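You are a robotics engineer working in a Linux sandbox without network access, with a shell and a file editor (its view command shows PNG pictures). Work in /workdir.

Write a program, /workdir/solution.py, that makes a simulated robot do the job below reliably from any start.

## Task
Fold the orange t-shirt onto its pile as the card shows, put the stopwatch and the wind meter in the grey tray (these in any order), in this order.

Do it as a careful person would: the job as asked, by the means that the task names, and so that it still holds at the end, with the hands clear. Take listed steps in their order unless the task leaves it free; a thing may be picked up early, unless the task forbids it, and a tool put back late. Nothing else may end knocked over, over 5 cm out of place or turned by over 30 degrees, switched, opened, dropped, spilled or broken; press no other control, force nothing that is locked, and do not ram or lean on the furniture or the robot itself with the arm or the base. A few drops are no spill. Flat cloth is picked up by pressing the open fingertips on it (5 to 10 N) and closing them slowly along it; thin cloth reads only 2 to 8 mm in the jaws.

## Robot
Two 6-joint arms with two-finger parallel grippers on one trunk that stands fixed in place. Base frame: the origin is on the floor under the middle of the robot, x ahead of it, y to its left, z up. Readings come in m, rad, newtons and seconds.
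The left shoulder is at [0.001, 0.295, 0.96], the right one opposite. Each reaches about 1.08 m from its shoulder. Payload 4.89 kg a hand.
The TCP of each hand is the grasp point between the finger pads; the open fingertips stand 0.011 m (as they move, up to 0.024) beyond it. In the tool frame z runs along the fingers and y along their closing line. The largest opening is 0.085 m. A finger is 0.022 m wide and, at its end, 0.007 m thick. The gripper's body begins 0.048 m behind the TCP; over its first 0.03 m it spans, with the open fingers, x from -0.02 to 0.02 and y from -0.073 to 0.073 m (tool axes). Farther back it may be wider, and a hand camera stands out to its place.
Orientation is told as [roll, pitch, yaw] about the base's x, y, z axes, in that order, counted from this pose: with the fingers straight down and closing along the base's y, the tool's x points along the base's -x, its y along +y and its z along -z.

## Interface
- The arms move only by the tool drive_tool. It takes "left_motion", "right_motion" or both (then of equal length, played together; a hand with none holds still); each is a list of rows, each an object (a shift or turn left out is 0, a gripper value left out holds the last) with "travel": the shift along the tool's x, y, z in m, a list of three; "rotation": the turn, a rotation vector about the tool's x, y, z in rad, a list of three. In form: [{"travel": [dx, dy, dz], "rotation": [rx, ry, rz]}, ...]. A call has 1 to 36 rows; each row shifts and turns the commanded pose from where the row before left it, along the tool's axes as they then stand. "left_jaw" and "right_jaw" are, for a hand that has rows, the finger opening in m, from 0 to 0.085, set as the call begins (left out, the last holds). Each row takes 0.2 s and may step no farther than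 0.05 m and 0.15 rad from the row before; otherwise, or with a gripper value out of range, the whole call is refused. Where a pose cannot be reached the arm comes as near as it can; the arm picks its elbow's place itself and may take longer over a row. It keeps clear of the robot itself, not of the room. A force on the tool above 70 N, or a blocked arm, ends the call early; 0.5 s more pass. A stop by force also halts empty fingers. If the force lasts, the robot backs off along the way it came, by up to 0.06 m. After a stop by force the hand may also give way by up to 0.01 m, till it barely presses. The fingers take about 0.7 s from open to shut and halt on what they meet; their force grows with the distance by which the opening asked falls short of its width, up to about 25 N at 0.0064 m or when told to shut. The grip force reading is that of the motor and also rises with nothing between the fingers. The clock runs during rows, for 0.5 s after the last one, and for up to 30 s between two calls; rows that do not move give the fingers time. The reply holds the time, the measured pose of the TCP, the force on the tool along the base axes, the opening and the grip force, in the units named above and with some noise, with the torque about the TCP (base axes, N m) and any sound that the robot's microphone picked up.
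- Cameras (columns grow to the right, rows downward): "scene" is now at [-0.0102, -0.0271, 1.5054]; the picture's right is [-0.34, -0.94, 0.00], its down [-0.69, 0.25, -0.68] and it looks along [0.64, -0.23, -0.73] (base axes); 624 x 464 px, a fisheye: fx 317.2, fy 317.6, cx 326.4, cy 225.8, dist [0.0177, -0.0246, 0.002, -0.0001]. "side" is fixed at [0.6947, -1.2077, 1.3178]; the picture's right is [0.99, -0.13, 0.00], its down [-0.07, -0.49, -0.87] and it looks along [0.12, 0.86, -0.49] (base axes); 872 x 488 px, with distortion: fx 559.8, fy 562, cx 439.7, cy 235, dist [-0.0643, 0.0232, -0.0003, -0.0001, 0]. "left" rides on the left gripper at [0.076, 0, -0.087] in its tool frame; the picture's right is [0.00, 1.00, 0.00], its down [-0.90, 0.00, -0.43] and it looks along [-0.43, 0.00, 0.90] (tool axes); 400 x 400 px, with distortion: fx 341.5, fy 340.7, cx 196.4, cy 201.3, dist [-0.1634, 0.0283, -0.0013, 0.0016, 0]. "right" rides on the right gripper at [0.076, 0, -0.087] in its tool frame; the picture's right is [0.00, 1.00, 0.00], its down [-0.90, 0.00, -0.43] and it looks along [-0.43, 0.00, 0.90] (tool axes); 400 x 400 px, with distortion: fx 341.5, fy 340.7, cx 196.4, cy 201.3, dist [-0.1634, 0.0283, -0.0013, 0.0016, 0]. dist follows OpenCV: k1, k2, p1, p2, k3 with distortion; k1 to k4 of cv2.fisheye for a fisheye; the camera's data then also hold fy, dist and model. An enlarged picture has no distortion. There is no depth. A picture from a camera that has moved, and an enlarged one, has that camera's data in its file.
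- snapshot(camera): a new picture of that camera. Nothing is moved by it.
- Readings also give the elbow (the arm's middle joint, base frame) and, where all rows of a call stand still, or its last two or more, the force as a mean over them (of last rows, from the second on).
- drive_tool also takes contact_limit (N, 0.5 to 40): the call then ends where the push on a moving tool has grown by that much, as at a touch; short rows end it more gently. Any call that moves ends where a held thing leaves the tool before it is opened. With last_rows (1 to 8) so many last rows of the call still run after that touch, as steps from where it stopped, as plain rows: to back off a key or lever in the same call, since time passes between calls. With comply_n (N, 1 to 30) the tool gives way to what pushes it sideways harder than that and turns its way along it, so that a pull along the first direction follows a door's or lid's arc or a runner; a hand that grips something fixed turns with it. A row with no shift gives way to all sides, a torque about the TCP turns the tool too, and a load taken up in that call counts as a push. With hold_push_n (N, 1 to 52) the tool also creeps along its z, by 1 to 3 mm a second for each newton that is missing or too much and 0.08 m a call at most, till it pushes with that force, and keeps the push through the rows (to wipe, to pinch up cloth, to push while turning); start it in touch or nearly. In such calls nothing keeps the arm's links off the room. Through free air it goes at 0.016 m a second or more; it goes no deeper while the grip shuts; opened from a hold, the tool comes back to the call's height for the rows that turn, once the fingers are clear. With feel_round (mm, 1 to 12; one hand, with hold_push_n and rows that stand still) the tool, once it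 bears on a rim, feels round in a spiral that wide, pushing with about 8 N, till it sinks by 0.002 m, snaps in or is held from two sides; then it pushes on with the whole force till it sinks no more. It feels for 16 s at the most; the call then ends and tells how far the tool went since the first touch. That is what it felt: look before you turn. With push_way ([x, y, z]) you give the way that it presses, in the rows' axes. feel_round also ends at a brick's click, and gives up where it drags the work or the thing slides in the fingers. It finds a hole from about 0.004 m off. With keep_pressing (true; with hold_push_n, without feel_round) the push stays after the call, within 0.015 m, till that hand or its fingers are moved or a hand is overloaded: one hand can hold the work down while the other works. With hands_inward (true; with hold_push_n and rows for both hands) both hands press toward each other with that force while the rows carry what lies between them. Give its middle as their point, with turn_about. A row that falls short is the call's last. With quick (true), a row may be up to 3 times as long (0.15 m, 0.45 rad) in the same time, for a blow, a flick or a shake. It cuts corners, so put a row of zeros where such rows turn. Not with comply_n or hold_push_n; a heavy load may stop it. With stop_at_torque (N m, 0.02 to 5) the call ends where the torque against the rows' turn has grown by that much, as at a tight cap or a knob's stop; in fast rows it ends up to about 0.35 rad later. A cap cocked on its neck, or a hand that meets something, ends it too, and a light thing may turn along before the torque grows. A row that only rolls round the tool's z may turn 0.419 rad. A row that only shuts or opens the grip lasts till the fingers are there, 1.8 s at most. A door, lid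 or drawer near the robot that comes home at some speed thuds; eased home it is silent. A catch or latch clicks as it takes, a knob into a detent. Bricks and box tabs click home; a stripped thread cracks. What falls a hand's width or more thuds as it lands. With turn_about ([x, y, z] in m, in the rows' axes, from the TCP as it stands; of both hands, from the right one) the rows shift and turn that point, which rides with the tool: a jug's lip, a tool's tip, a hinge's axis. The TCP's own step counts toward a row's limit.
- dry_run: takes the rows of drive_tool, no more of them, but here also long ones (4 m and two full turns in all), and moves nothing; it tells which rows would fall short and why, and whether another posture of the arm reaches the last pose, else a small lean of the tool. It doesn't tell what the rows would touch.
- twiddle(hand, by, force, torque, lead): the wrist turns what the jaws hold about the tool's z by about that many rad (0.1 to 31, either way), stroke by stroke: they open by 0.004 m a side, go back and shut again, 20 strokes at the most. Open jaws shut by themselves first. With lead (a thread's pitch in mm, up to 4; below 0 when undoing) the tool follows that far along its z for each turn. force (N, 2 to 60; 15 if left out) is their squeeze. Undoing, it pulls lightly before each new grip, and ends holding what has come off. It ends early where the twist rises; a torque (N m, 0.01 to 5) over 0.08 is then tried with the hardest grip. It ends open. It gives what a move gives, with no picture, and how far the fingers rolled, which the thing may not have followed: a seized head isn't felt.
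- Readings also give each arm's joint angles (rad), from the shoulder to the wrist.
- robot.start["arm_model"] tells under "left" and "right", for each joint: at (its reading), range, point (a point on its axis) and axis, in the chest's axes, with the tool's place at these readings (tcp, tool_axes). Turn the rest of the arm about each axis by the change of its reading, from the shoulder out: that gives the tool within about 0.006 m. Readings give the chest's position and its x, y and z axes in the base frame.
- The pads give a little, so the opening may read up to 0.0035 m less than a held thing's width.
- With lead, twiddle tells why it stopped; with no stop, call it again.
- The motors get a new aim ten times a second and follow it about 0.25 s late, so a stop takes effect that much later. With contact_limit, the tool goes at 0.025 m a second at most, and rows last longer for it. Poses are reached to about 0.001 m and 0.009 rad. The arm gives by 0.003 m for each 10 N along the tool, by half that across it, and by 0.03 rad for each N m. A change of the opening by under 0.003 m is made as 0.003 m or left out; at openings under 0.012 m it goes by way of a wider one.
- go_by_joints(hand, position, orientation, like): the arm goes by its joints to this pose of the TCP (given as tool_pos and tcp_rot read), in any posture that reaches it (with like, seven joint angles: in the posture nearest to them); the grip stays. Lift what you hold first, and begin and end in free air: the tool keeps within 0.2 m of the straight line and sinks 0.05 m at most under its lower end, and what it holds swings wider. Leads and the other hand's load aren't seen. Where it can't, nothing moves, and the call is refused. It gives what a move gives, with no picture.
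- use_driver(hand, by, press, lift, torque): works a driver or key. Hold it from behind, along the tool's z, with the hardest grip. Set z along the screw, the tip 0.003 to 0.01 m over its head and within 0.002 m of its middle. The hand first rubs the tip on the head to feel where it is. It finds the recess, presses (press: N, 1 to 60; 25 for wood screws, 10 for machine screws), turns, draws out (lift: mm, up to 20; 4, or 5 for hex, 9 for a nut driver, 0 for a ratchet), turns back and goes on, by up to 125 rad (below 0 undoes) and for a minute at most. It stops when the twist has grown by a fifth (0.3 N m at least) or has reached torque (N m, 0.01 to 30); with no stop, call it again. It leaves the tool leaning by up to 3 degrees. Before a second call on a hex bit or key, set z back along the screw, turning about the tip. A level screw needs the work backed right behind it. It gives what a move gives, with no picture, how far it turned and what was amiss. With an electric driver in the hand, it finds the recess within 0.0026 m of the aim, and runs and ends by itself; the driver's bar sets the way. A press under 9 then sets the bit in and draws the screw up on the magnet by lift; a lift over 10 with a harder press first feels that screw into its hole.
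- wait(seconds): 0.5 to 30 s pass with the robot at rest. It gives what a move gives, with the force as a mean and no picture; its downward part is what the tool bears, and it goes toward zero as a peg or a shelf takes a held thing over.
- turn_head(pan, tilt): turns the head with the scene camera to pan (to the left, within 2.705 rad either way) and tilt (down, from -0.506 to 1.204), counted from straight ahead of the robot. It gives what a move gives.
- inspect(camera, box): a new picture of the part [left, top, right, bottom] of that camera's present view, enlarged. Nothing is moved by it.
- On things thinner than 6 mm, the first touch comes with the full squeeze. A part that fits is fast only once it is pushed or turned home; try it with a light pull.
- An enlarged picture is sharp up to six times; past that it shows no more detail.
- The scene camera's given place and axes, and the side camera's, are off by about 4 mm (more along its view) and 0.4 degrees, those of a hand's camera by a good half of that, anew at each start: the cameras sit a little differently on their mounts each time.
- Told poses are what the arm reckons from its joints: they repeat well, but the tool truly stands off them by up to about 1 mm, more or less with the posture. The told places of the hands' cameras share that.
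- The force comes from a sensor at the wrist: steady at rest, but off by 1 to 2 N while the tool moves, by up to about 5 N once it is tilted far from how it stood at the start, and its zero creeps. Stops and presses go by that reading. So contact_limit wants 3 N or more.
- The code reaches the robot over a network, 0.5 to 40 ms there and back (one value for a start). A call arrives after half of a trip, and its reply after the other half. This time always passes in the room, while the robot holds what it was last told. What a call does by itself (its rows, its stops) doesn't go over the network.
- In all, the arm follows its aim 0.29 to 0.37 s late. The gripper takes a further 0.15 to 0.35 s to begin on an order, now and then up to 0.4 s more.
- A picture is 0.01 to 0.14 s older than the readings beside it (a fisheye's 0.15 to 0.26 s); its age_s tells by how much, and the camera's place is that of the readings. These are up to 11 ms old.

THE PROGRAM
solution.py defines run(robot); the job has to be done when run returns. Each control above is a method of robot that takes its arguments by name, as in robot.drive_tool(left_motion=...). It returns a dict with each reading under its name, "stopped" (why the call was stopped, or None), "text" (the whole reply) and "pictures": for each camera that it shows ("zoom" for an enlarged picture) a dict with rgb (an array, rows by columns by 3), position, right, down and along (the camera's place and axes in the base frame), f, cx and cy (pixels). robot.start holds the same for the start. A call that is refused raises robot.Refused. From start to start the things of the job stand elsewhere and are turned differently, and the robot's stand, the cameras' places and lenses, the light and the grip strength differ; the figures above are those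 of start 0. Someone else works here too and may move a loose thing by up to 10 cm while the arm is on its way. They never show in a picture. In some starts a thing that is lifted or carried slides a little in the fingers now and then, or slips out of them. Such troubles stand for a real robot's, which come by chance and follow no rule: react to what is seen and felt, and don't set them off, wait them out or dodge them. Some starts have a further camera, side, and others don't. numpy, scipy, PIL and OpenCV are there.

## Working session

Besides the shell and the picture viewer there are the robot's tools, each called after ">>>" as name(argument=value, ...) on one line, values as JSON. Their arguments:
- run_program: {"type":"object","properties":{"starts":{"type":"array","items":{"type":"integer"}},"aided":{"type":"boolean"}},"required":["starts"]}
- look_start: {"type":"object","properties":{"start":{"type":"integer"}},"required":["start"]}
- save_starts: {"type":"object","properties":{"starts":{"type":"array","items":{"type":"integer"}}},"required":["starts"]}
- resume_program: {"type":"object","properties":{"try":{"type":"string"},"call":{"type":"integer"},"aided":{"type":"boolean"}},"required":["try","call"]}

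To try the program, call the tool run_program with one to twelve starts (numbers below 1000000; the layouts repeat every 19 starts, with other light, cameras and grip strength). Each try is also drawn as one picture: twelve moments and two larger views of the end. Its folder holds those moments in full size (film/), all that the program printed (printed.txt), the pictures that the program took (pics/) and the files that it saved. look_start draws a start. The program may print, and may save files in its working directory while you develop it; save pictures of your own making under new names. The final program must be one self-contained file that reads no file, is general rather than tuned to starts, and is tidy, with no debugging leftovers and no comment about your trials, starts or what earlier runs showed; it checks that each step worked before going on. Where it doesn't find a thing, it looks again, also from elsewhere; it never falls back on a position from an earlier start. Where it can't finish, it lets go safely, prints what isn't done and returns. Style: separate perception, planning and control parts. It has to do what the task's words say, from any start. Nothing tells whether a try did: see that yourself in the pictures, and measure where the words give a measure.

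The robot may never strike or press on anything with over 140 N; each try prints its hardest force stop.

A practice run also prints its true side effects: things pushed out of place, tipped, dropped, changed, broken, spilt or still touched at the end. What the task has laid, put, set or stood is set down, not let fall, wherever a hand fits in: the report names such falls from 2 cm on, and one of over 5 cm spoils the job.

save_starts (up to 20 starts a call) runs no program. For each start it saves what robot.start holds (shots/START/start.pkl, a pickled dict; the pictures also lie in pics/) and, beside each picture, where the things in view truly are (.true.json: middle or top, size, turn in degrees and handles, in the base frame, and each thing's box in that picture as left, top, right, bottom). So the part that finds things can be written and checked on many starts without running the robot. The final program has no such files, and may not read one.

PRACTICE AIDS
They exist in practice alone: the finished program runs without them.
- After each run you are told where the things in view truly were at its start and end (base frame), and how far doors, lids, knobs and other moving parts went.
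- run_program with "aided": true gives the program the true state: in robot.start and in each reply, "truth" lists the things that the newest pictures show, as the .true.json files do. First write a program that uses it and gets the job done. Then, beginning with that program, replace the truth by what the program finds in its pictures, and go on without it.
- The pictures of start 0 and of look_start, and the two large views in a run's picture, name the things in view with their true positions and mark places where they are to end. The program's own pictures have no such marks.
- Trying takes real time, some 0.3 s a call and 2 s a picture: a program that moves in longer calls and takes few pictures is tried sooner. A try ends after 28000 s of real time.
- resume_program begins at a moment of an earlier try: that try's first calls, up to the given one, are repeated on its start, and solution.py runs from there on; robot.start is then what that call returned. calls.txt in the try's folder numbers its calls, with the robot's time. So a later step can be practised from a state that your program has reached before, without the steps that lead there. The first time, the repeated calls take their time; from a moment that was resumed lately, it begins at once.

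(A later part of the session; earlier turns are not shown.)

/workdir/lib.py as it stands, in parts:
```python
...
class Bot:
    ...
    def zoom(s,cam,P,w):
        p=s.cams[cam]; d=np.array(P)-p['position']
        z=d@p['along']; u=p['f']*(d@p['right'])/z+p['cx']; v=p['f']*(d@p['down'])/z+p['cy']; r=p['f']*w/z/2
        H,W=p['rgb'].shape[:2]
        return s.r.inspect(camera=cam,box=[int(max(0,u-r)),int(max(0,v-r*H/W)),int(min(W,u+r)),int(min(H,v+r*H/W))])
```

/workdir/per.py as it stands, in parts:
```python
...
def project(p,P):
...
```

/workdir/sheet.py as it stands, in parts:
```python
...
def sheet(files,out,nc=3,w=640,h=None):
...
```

View /workdir/pics/sheet.png

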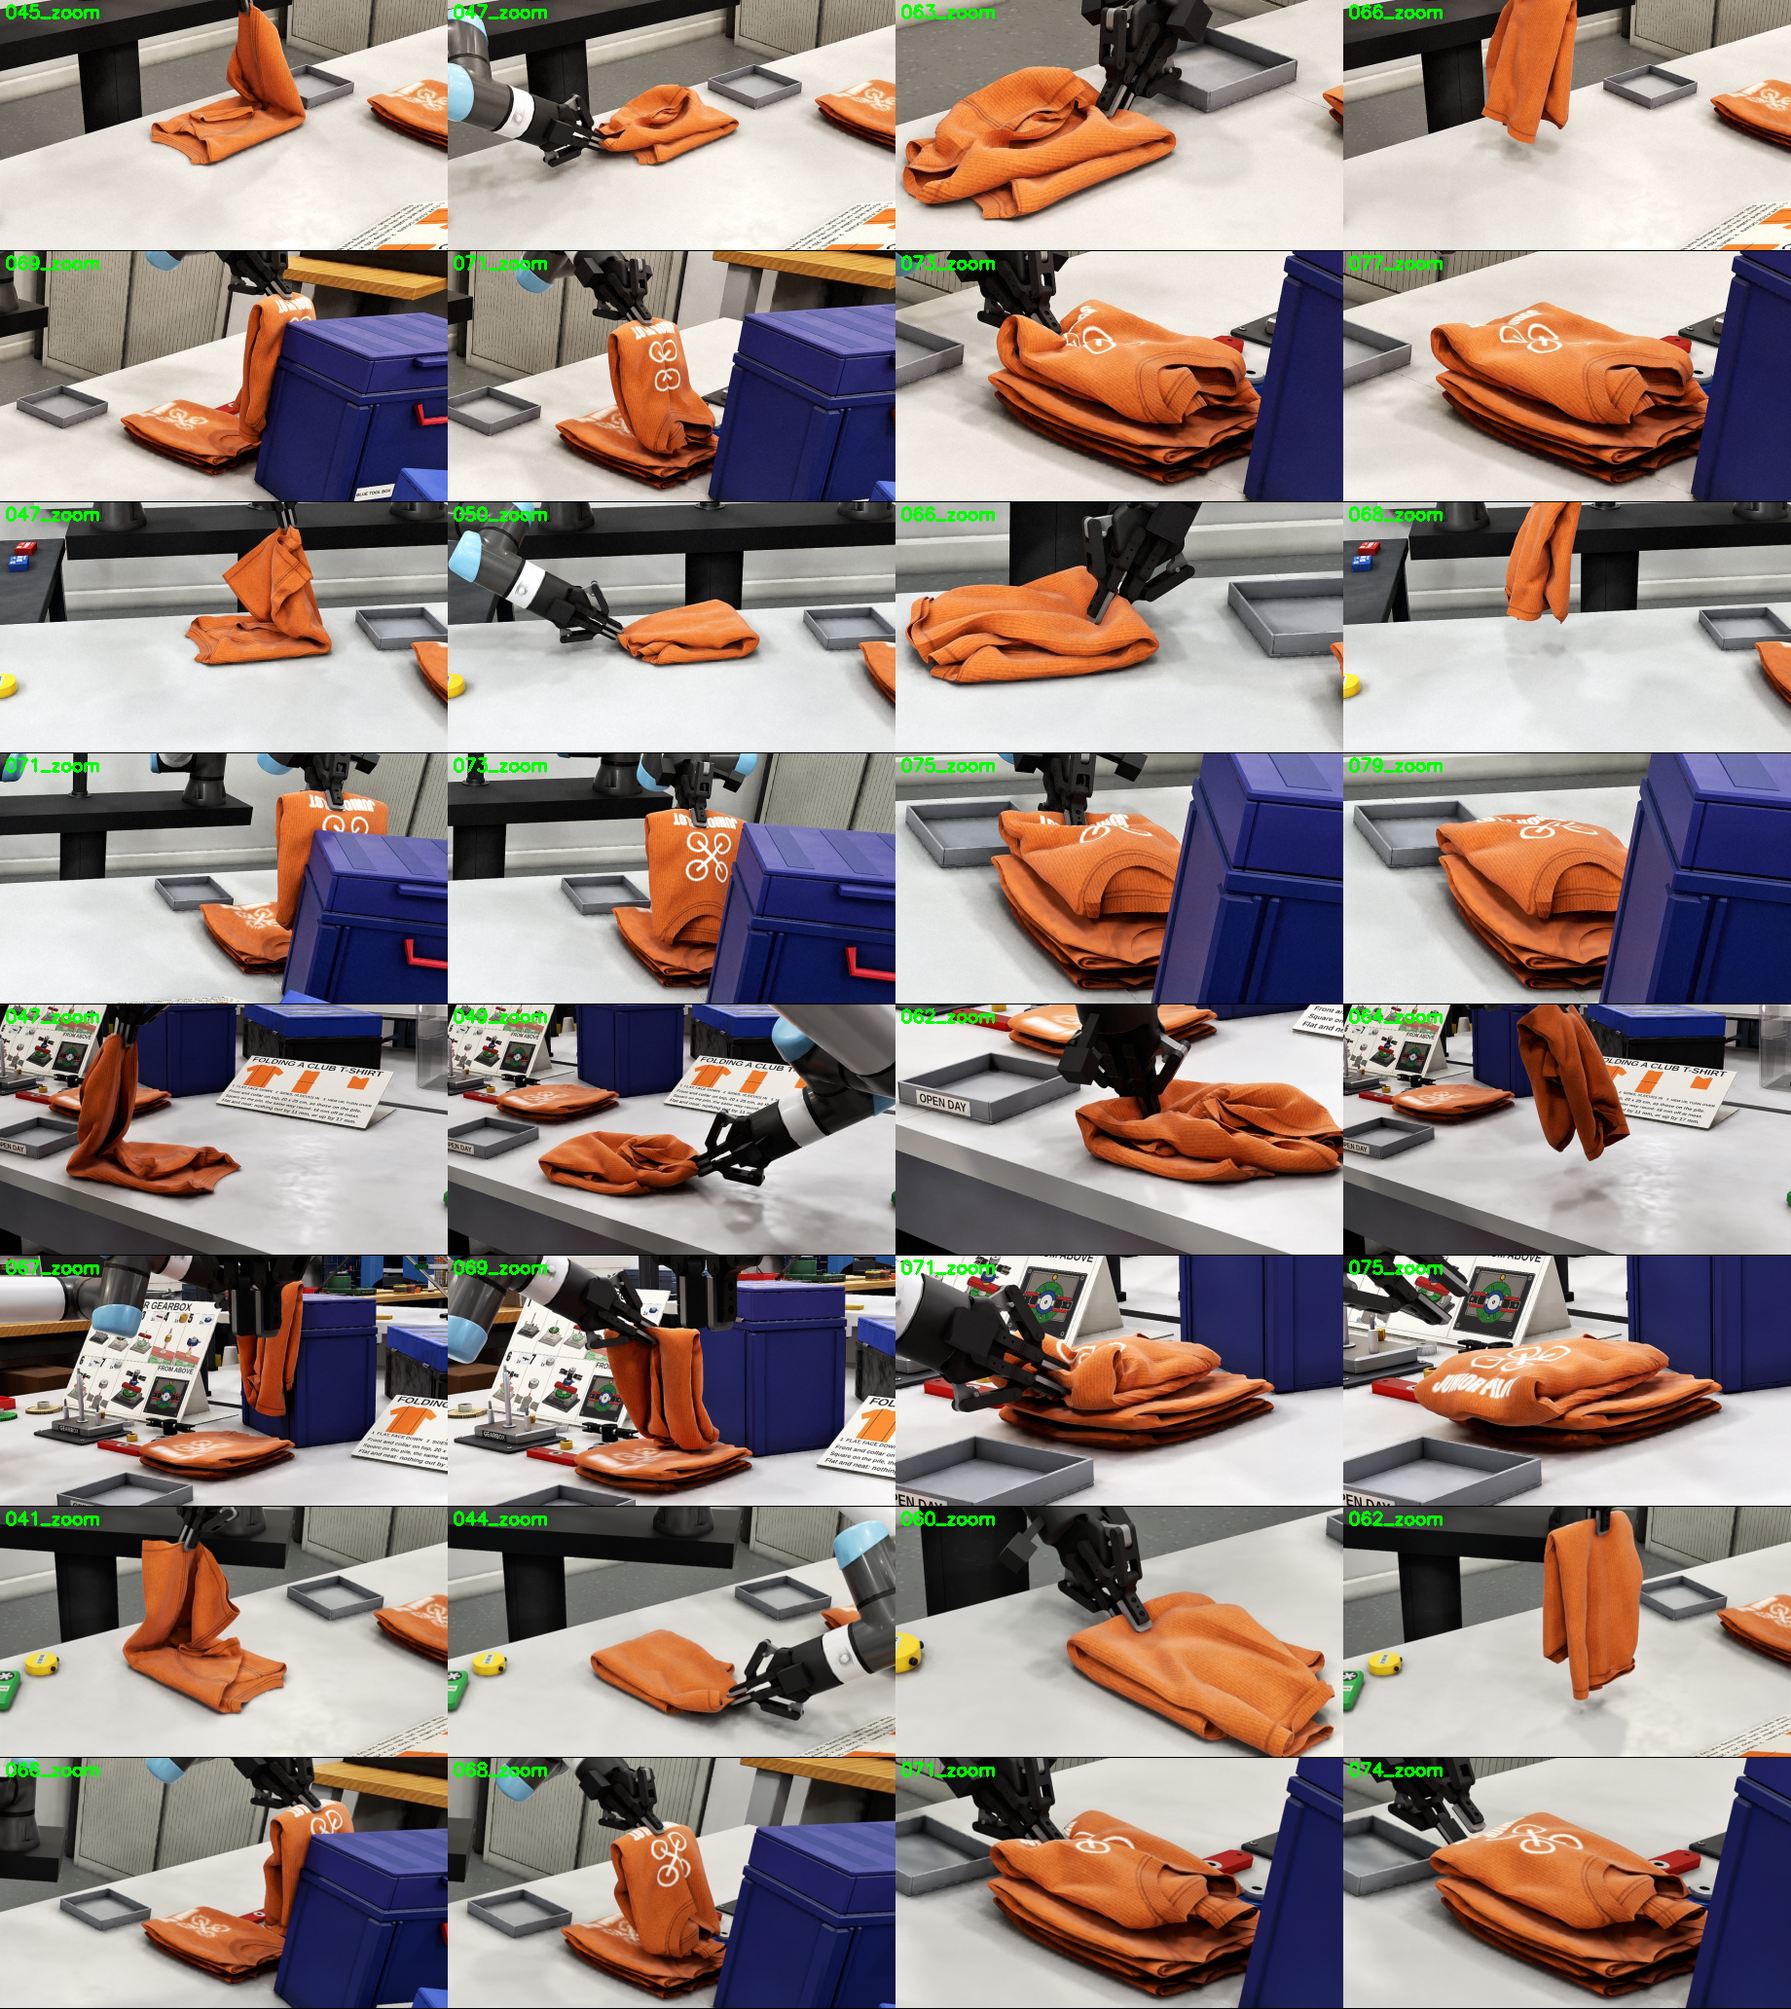

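```bash
cd /workdir && for k in 0 1 4 6 8 9 11 13 17; do echo $k $(grep corners runs/008_start$k/log.txt | head -1); done; for k in 8 11 13; do grep -E "stopped|short" runs/008_start$k/log.txt | cut -c1-330; done;  grep -E '^(pinch|fold)' runs/008_start{9,11}/log.txt | sed -E 's/ p\[[^]]*\] r\[[^]]*\]//g' | cut -c15-; python3 - <<'E'
import cv2,json,numpy as np,glob
exec(open('per.py').read().split('def cloth_points')[0])
def load(f):
    p=json.load(open(f[:-4]+'.json')); p['rgb']=cv2.imread(f); return p
out=[]
for k,c in((1,(0.77,-0.28)),(9,(0.77,-0.28)),(8,(0.71,0.52)),(11,(0.71,0.52))):
    f=sorted(glob.glob('runs/008_start%d/pics/*_scene.png'%k))[1]; p=load(f)
    g=np.arange(-0.33,0.33,0.0015); X,Y=np.meshgrid(c[0]-g,c[1]-g,indexing='ij'); P=np.stack([X,Y,0*X+0.745],-1)
    u,v=project(p,P); out.append(cv2.remap(p['rgb'],u.astype('f4'),v.astype('f4'),cv2.INTER_CUBIC))
o2=[cv2.resize(cv2.imread('runs/008_start%d/m_strip.png'%k),out[0].shape[:2]) for k in (1,9,8,11)]
cv2.imwrite('pics/sheet.png',np.vstack([np.hstack(out),np.hstack(o2)]))
E
```

```text
0 corners [[0.695, 0.197, 0.015], [0.888, 0.212, 0.002], [1.009, -0.155, 0.001], [0.825, -0.176, 0.01]] neck [0.755, -0.279, 0.002] top 0.76 open 0.76
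1 corners [[0.694, 0.199, 0.013], [0.887, 0.212, 0.002], [1.004, -0.158, 0.001], [0.822, -0.176, 0.01]] neck [0.751, -0.278, 0.002] top 0.763 open 0.76
4 corners [[0.687, 0.199, 0.016], [0.877, 0.234, 0.002], [1.036, -0.123, 0.001], [0.859, -0.159, 0.01]] neck [0.801, -0.269, 0.002] top 0.767 open 0.76
6 corners [[0.685, 0.2, 0.017], [0.872, 0.238, 0.002], [1.036, -0.114, 0.001], [0.862, -0.157, 0.009]] neck [0.81, -0.263, 0.002] top 0.765 open 0.77
8 corners [[0.664, -0.24, 0.014], [0.626, -0.059, 0.016], [1.024, -0.073, 0.008], [1.049, -0.255, 0.001]] neck [1.098, 0.016, 0.002] top 0.762 open 0.76
9 corners [[0.693, 0.199, 0.008], [0.867, 0.222, 0.002], [1.008, -0.146, 0.001], [0.824, -0.176, 0.009]] neck [0.764, -0.27, 0.002] top 0.767 open 0.75
11 corners [[0.663, -0.244, 0.002], [0.626, -0.059, 0.015], [1.026, -0.072, 0.007], [1.056, -0.252, 0.002]] neck [1.098, 0.017, 0.002] top 0.763 open 0.76
13 corners [[0.658, -0.242, 0.002], [0.622, -0.056, 0.008], [1.023, -0.073, 0.009], [1.051, -0.255, 0.002]] neck [1.095, 0.025, 0.002] top 0.761 open 0.76
17 corners [[0.686, 0.197, 0.016], [0.873, 0.235, 0.002], [1.031, -0.116, 0.001], [0.862, -0.16, 0.011]] neck [0.808, -0.266, 0.002] top 0.767 open 0.76
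travel t=125.7 real=1722  | l p[0.3823, 0.8025, 0.7943] r[0.827, -0.068, -0.731] F[-0.1, -2.5, 0.6] op 0.0836 g 3 [('stopped', 'stopped in row 4 (left hand): the force on the tool passed its limit at 83 N (the readings are from after the stop); the commanded pose is now the measured one')]
travel t=113.5 real=1525  | l p[0.3902, 0.8129, 0.7759] r[0.838, -0.096, -0.714] F[-1.3, -1.4, 5.3] op 0.0851 g 0 [('stopped', 'stopped in row 5 (left hand): the force on the tool passed its limit at 70 N (the readings are from after the stop); the commanded pose is now the measured one')]
travel t=128.8 real=1638  | l p[0.4434, 0.7893, 0.7751] r[0.835, -0.077, -0.716] F[-0.5, 0.5, 1.3] op 0.0804 g 3 [('stopped', 'stopped in row 5 (left hand): the force on the tool passed its limit at 70 N (the readings are from after the stop); the commanded pose is now the measured one')]
9/log.txt:pinch t=21.9 real=101  | l F[0.7, -0.4, 4.6] op 0.0031 g 32 
9/log.txt:pinch t=31.2 real=290  | r F[-0.5, -2.4, 3.6] op 0.0031 g 33 
9/log.txt:pinch t=55.6 real=717  | l F[-0.2, 0.1, 2.6] op 0.0008 g 32 | r F[0.1, -0.4, 2.7] op 0.0043 g 8 
9/log.txt:fold t=59.1 real=837  | l F[4.2, 2.1, 0.7] op 0.0000 g 26 | r F[-1.5, -2.9, 2.4] op 0.0035 g 5 [('stopped', 'stopped in row 13 (left hand): the held thing left the tool; the commanded pose is now the measured one')]
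9/log.txt:pinch t=82.8 real=973  | r F[0.4, -0.6, 3.0] op 0.0051 g 8 
11/log.txt:pinch t=14.0 real=166  | r F[-0.2, 0.1, 6.3] op 0.0032 g 36 | l F[1.2, -0.1, 3.2] op 0.0035 g 11 
11/log.txt:pinch t=33.0 real=499  | r F[0.1, 0.4, 4.5] op 0.0018 g 36 | l F[-0.1, -0.1, 2.5] op 0.0000 g 29 
11/log.txt:fold t=37.3 real=595  | r F[0.1, 1.1, 1.4] op 0.0018 g 36 | l F[0.8, 1.2, -0.4] op 0.0000 g 29 
11/log.txt:pinch t=63.6 real=804  | l F[0.5, 0.4, 3.3] op 0.0049 g 4 
11/log.txt:pinch t=90.8 real=1040  | l F[0.9, 1.2, 12.6] op 0.0066 g 26 
```

View /workdir/pics/sheet.png

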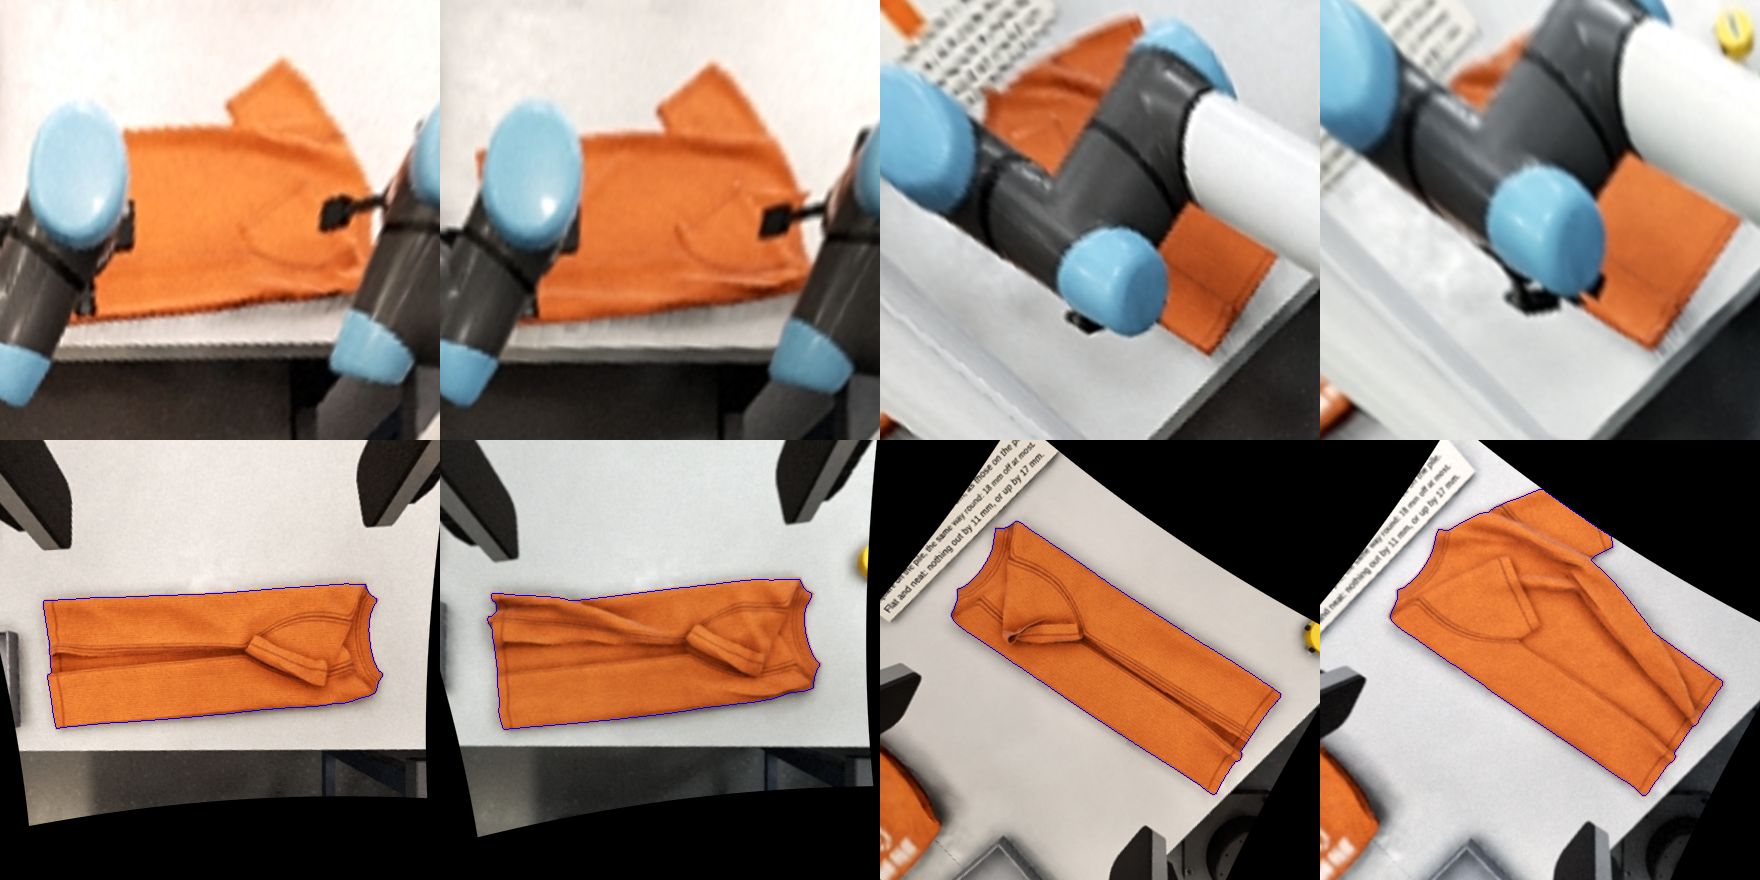

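```bash
cd /workdir && python3 - <<'E'
import cv2,numpy as np,glob
out=[]
for r,k in(('008',0),('008',1),('008',17),('007',17)):
    z=sorted(glob.glob('runs/%s_start%d/pics/*zoom.png'%(r,k)))[:3]
    row=[]
    for f in z:
        im=cv2.imread(f); m=(im[...,2].astype(int)-im[...,0]>110)&(im[...,1]<170)
        n,lab,st,ce=cv2.connectedComponentsWithStats(m.astype('u1')); i=1+np.argmax(st[1:,4]); x,y,w,h,_=st[i]
        s=max(w,h*1.6)*1.15; cx,cy=x+w/2,y+h/2-10
        M=np.array([[600/s,0,300-cx*600/s],[0,600/s,190-cy*600/s]]); row.append(cv2.warpAffine(im,M,(600,380),flags=cv2.INTER_CUBIC))
    out.append(np.hstack(row))
cv2.imwrite('pics/sheet.png',np.vstack(out))
E
```

```text
(no output)
```

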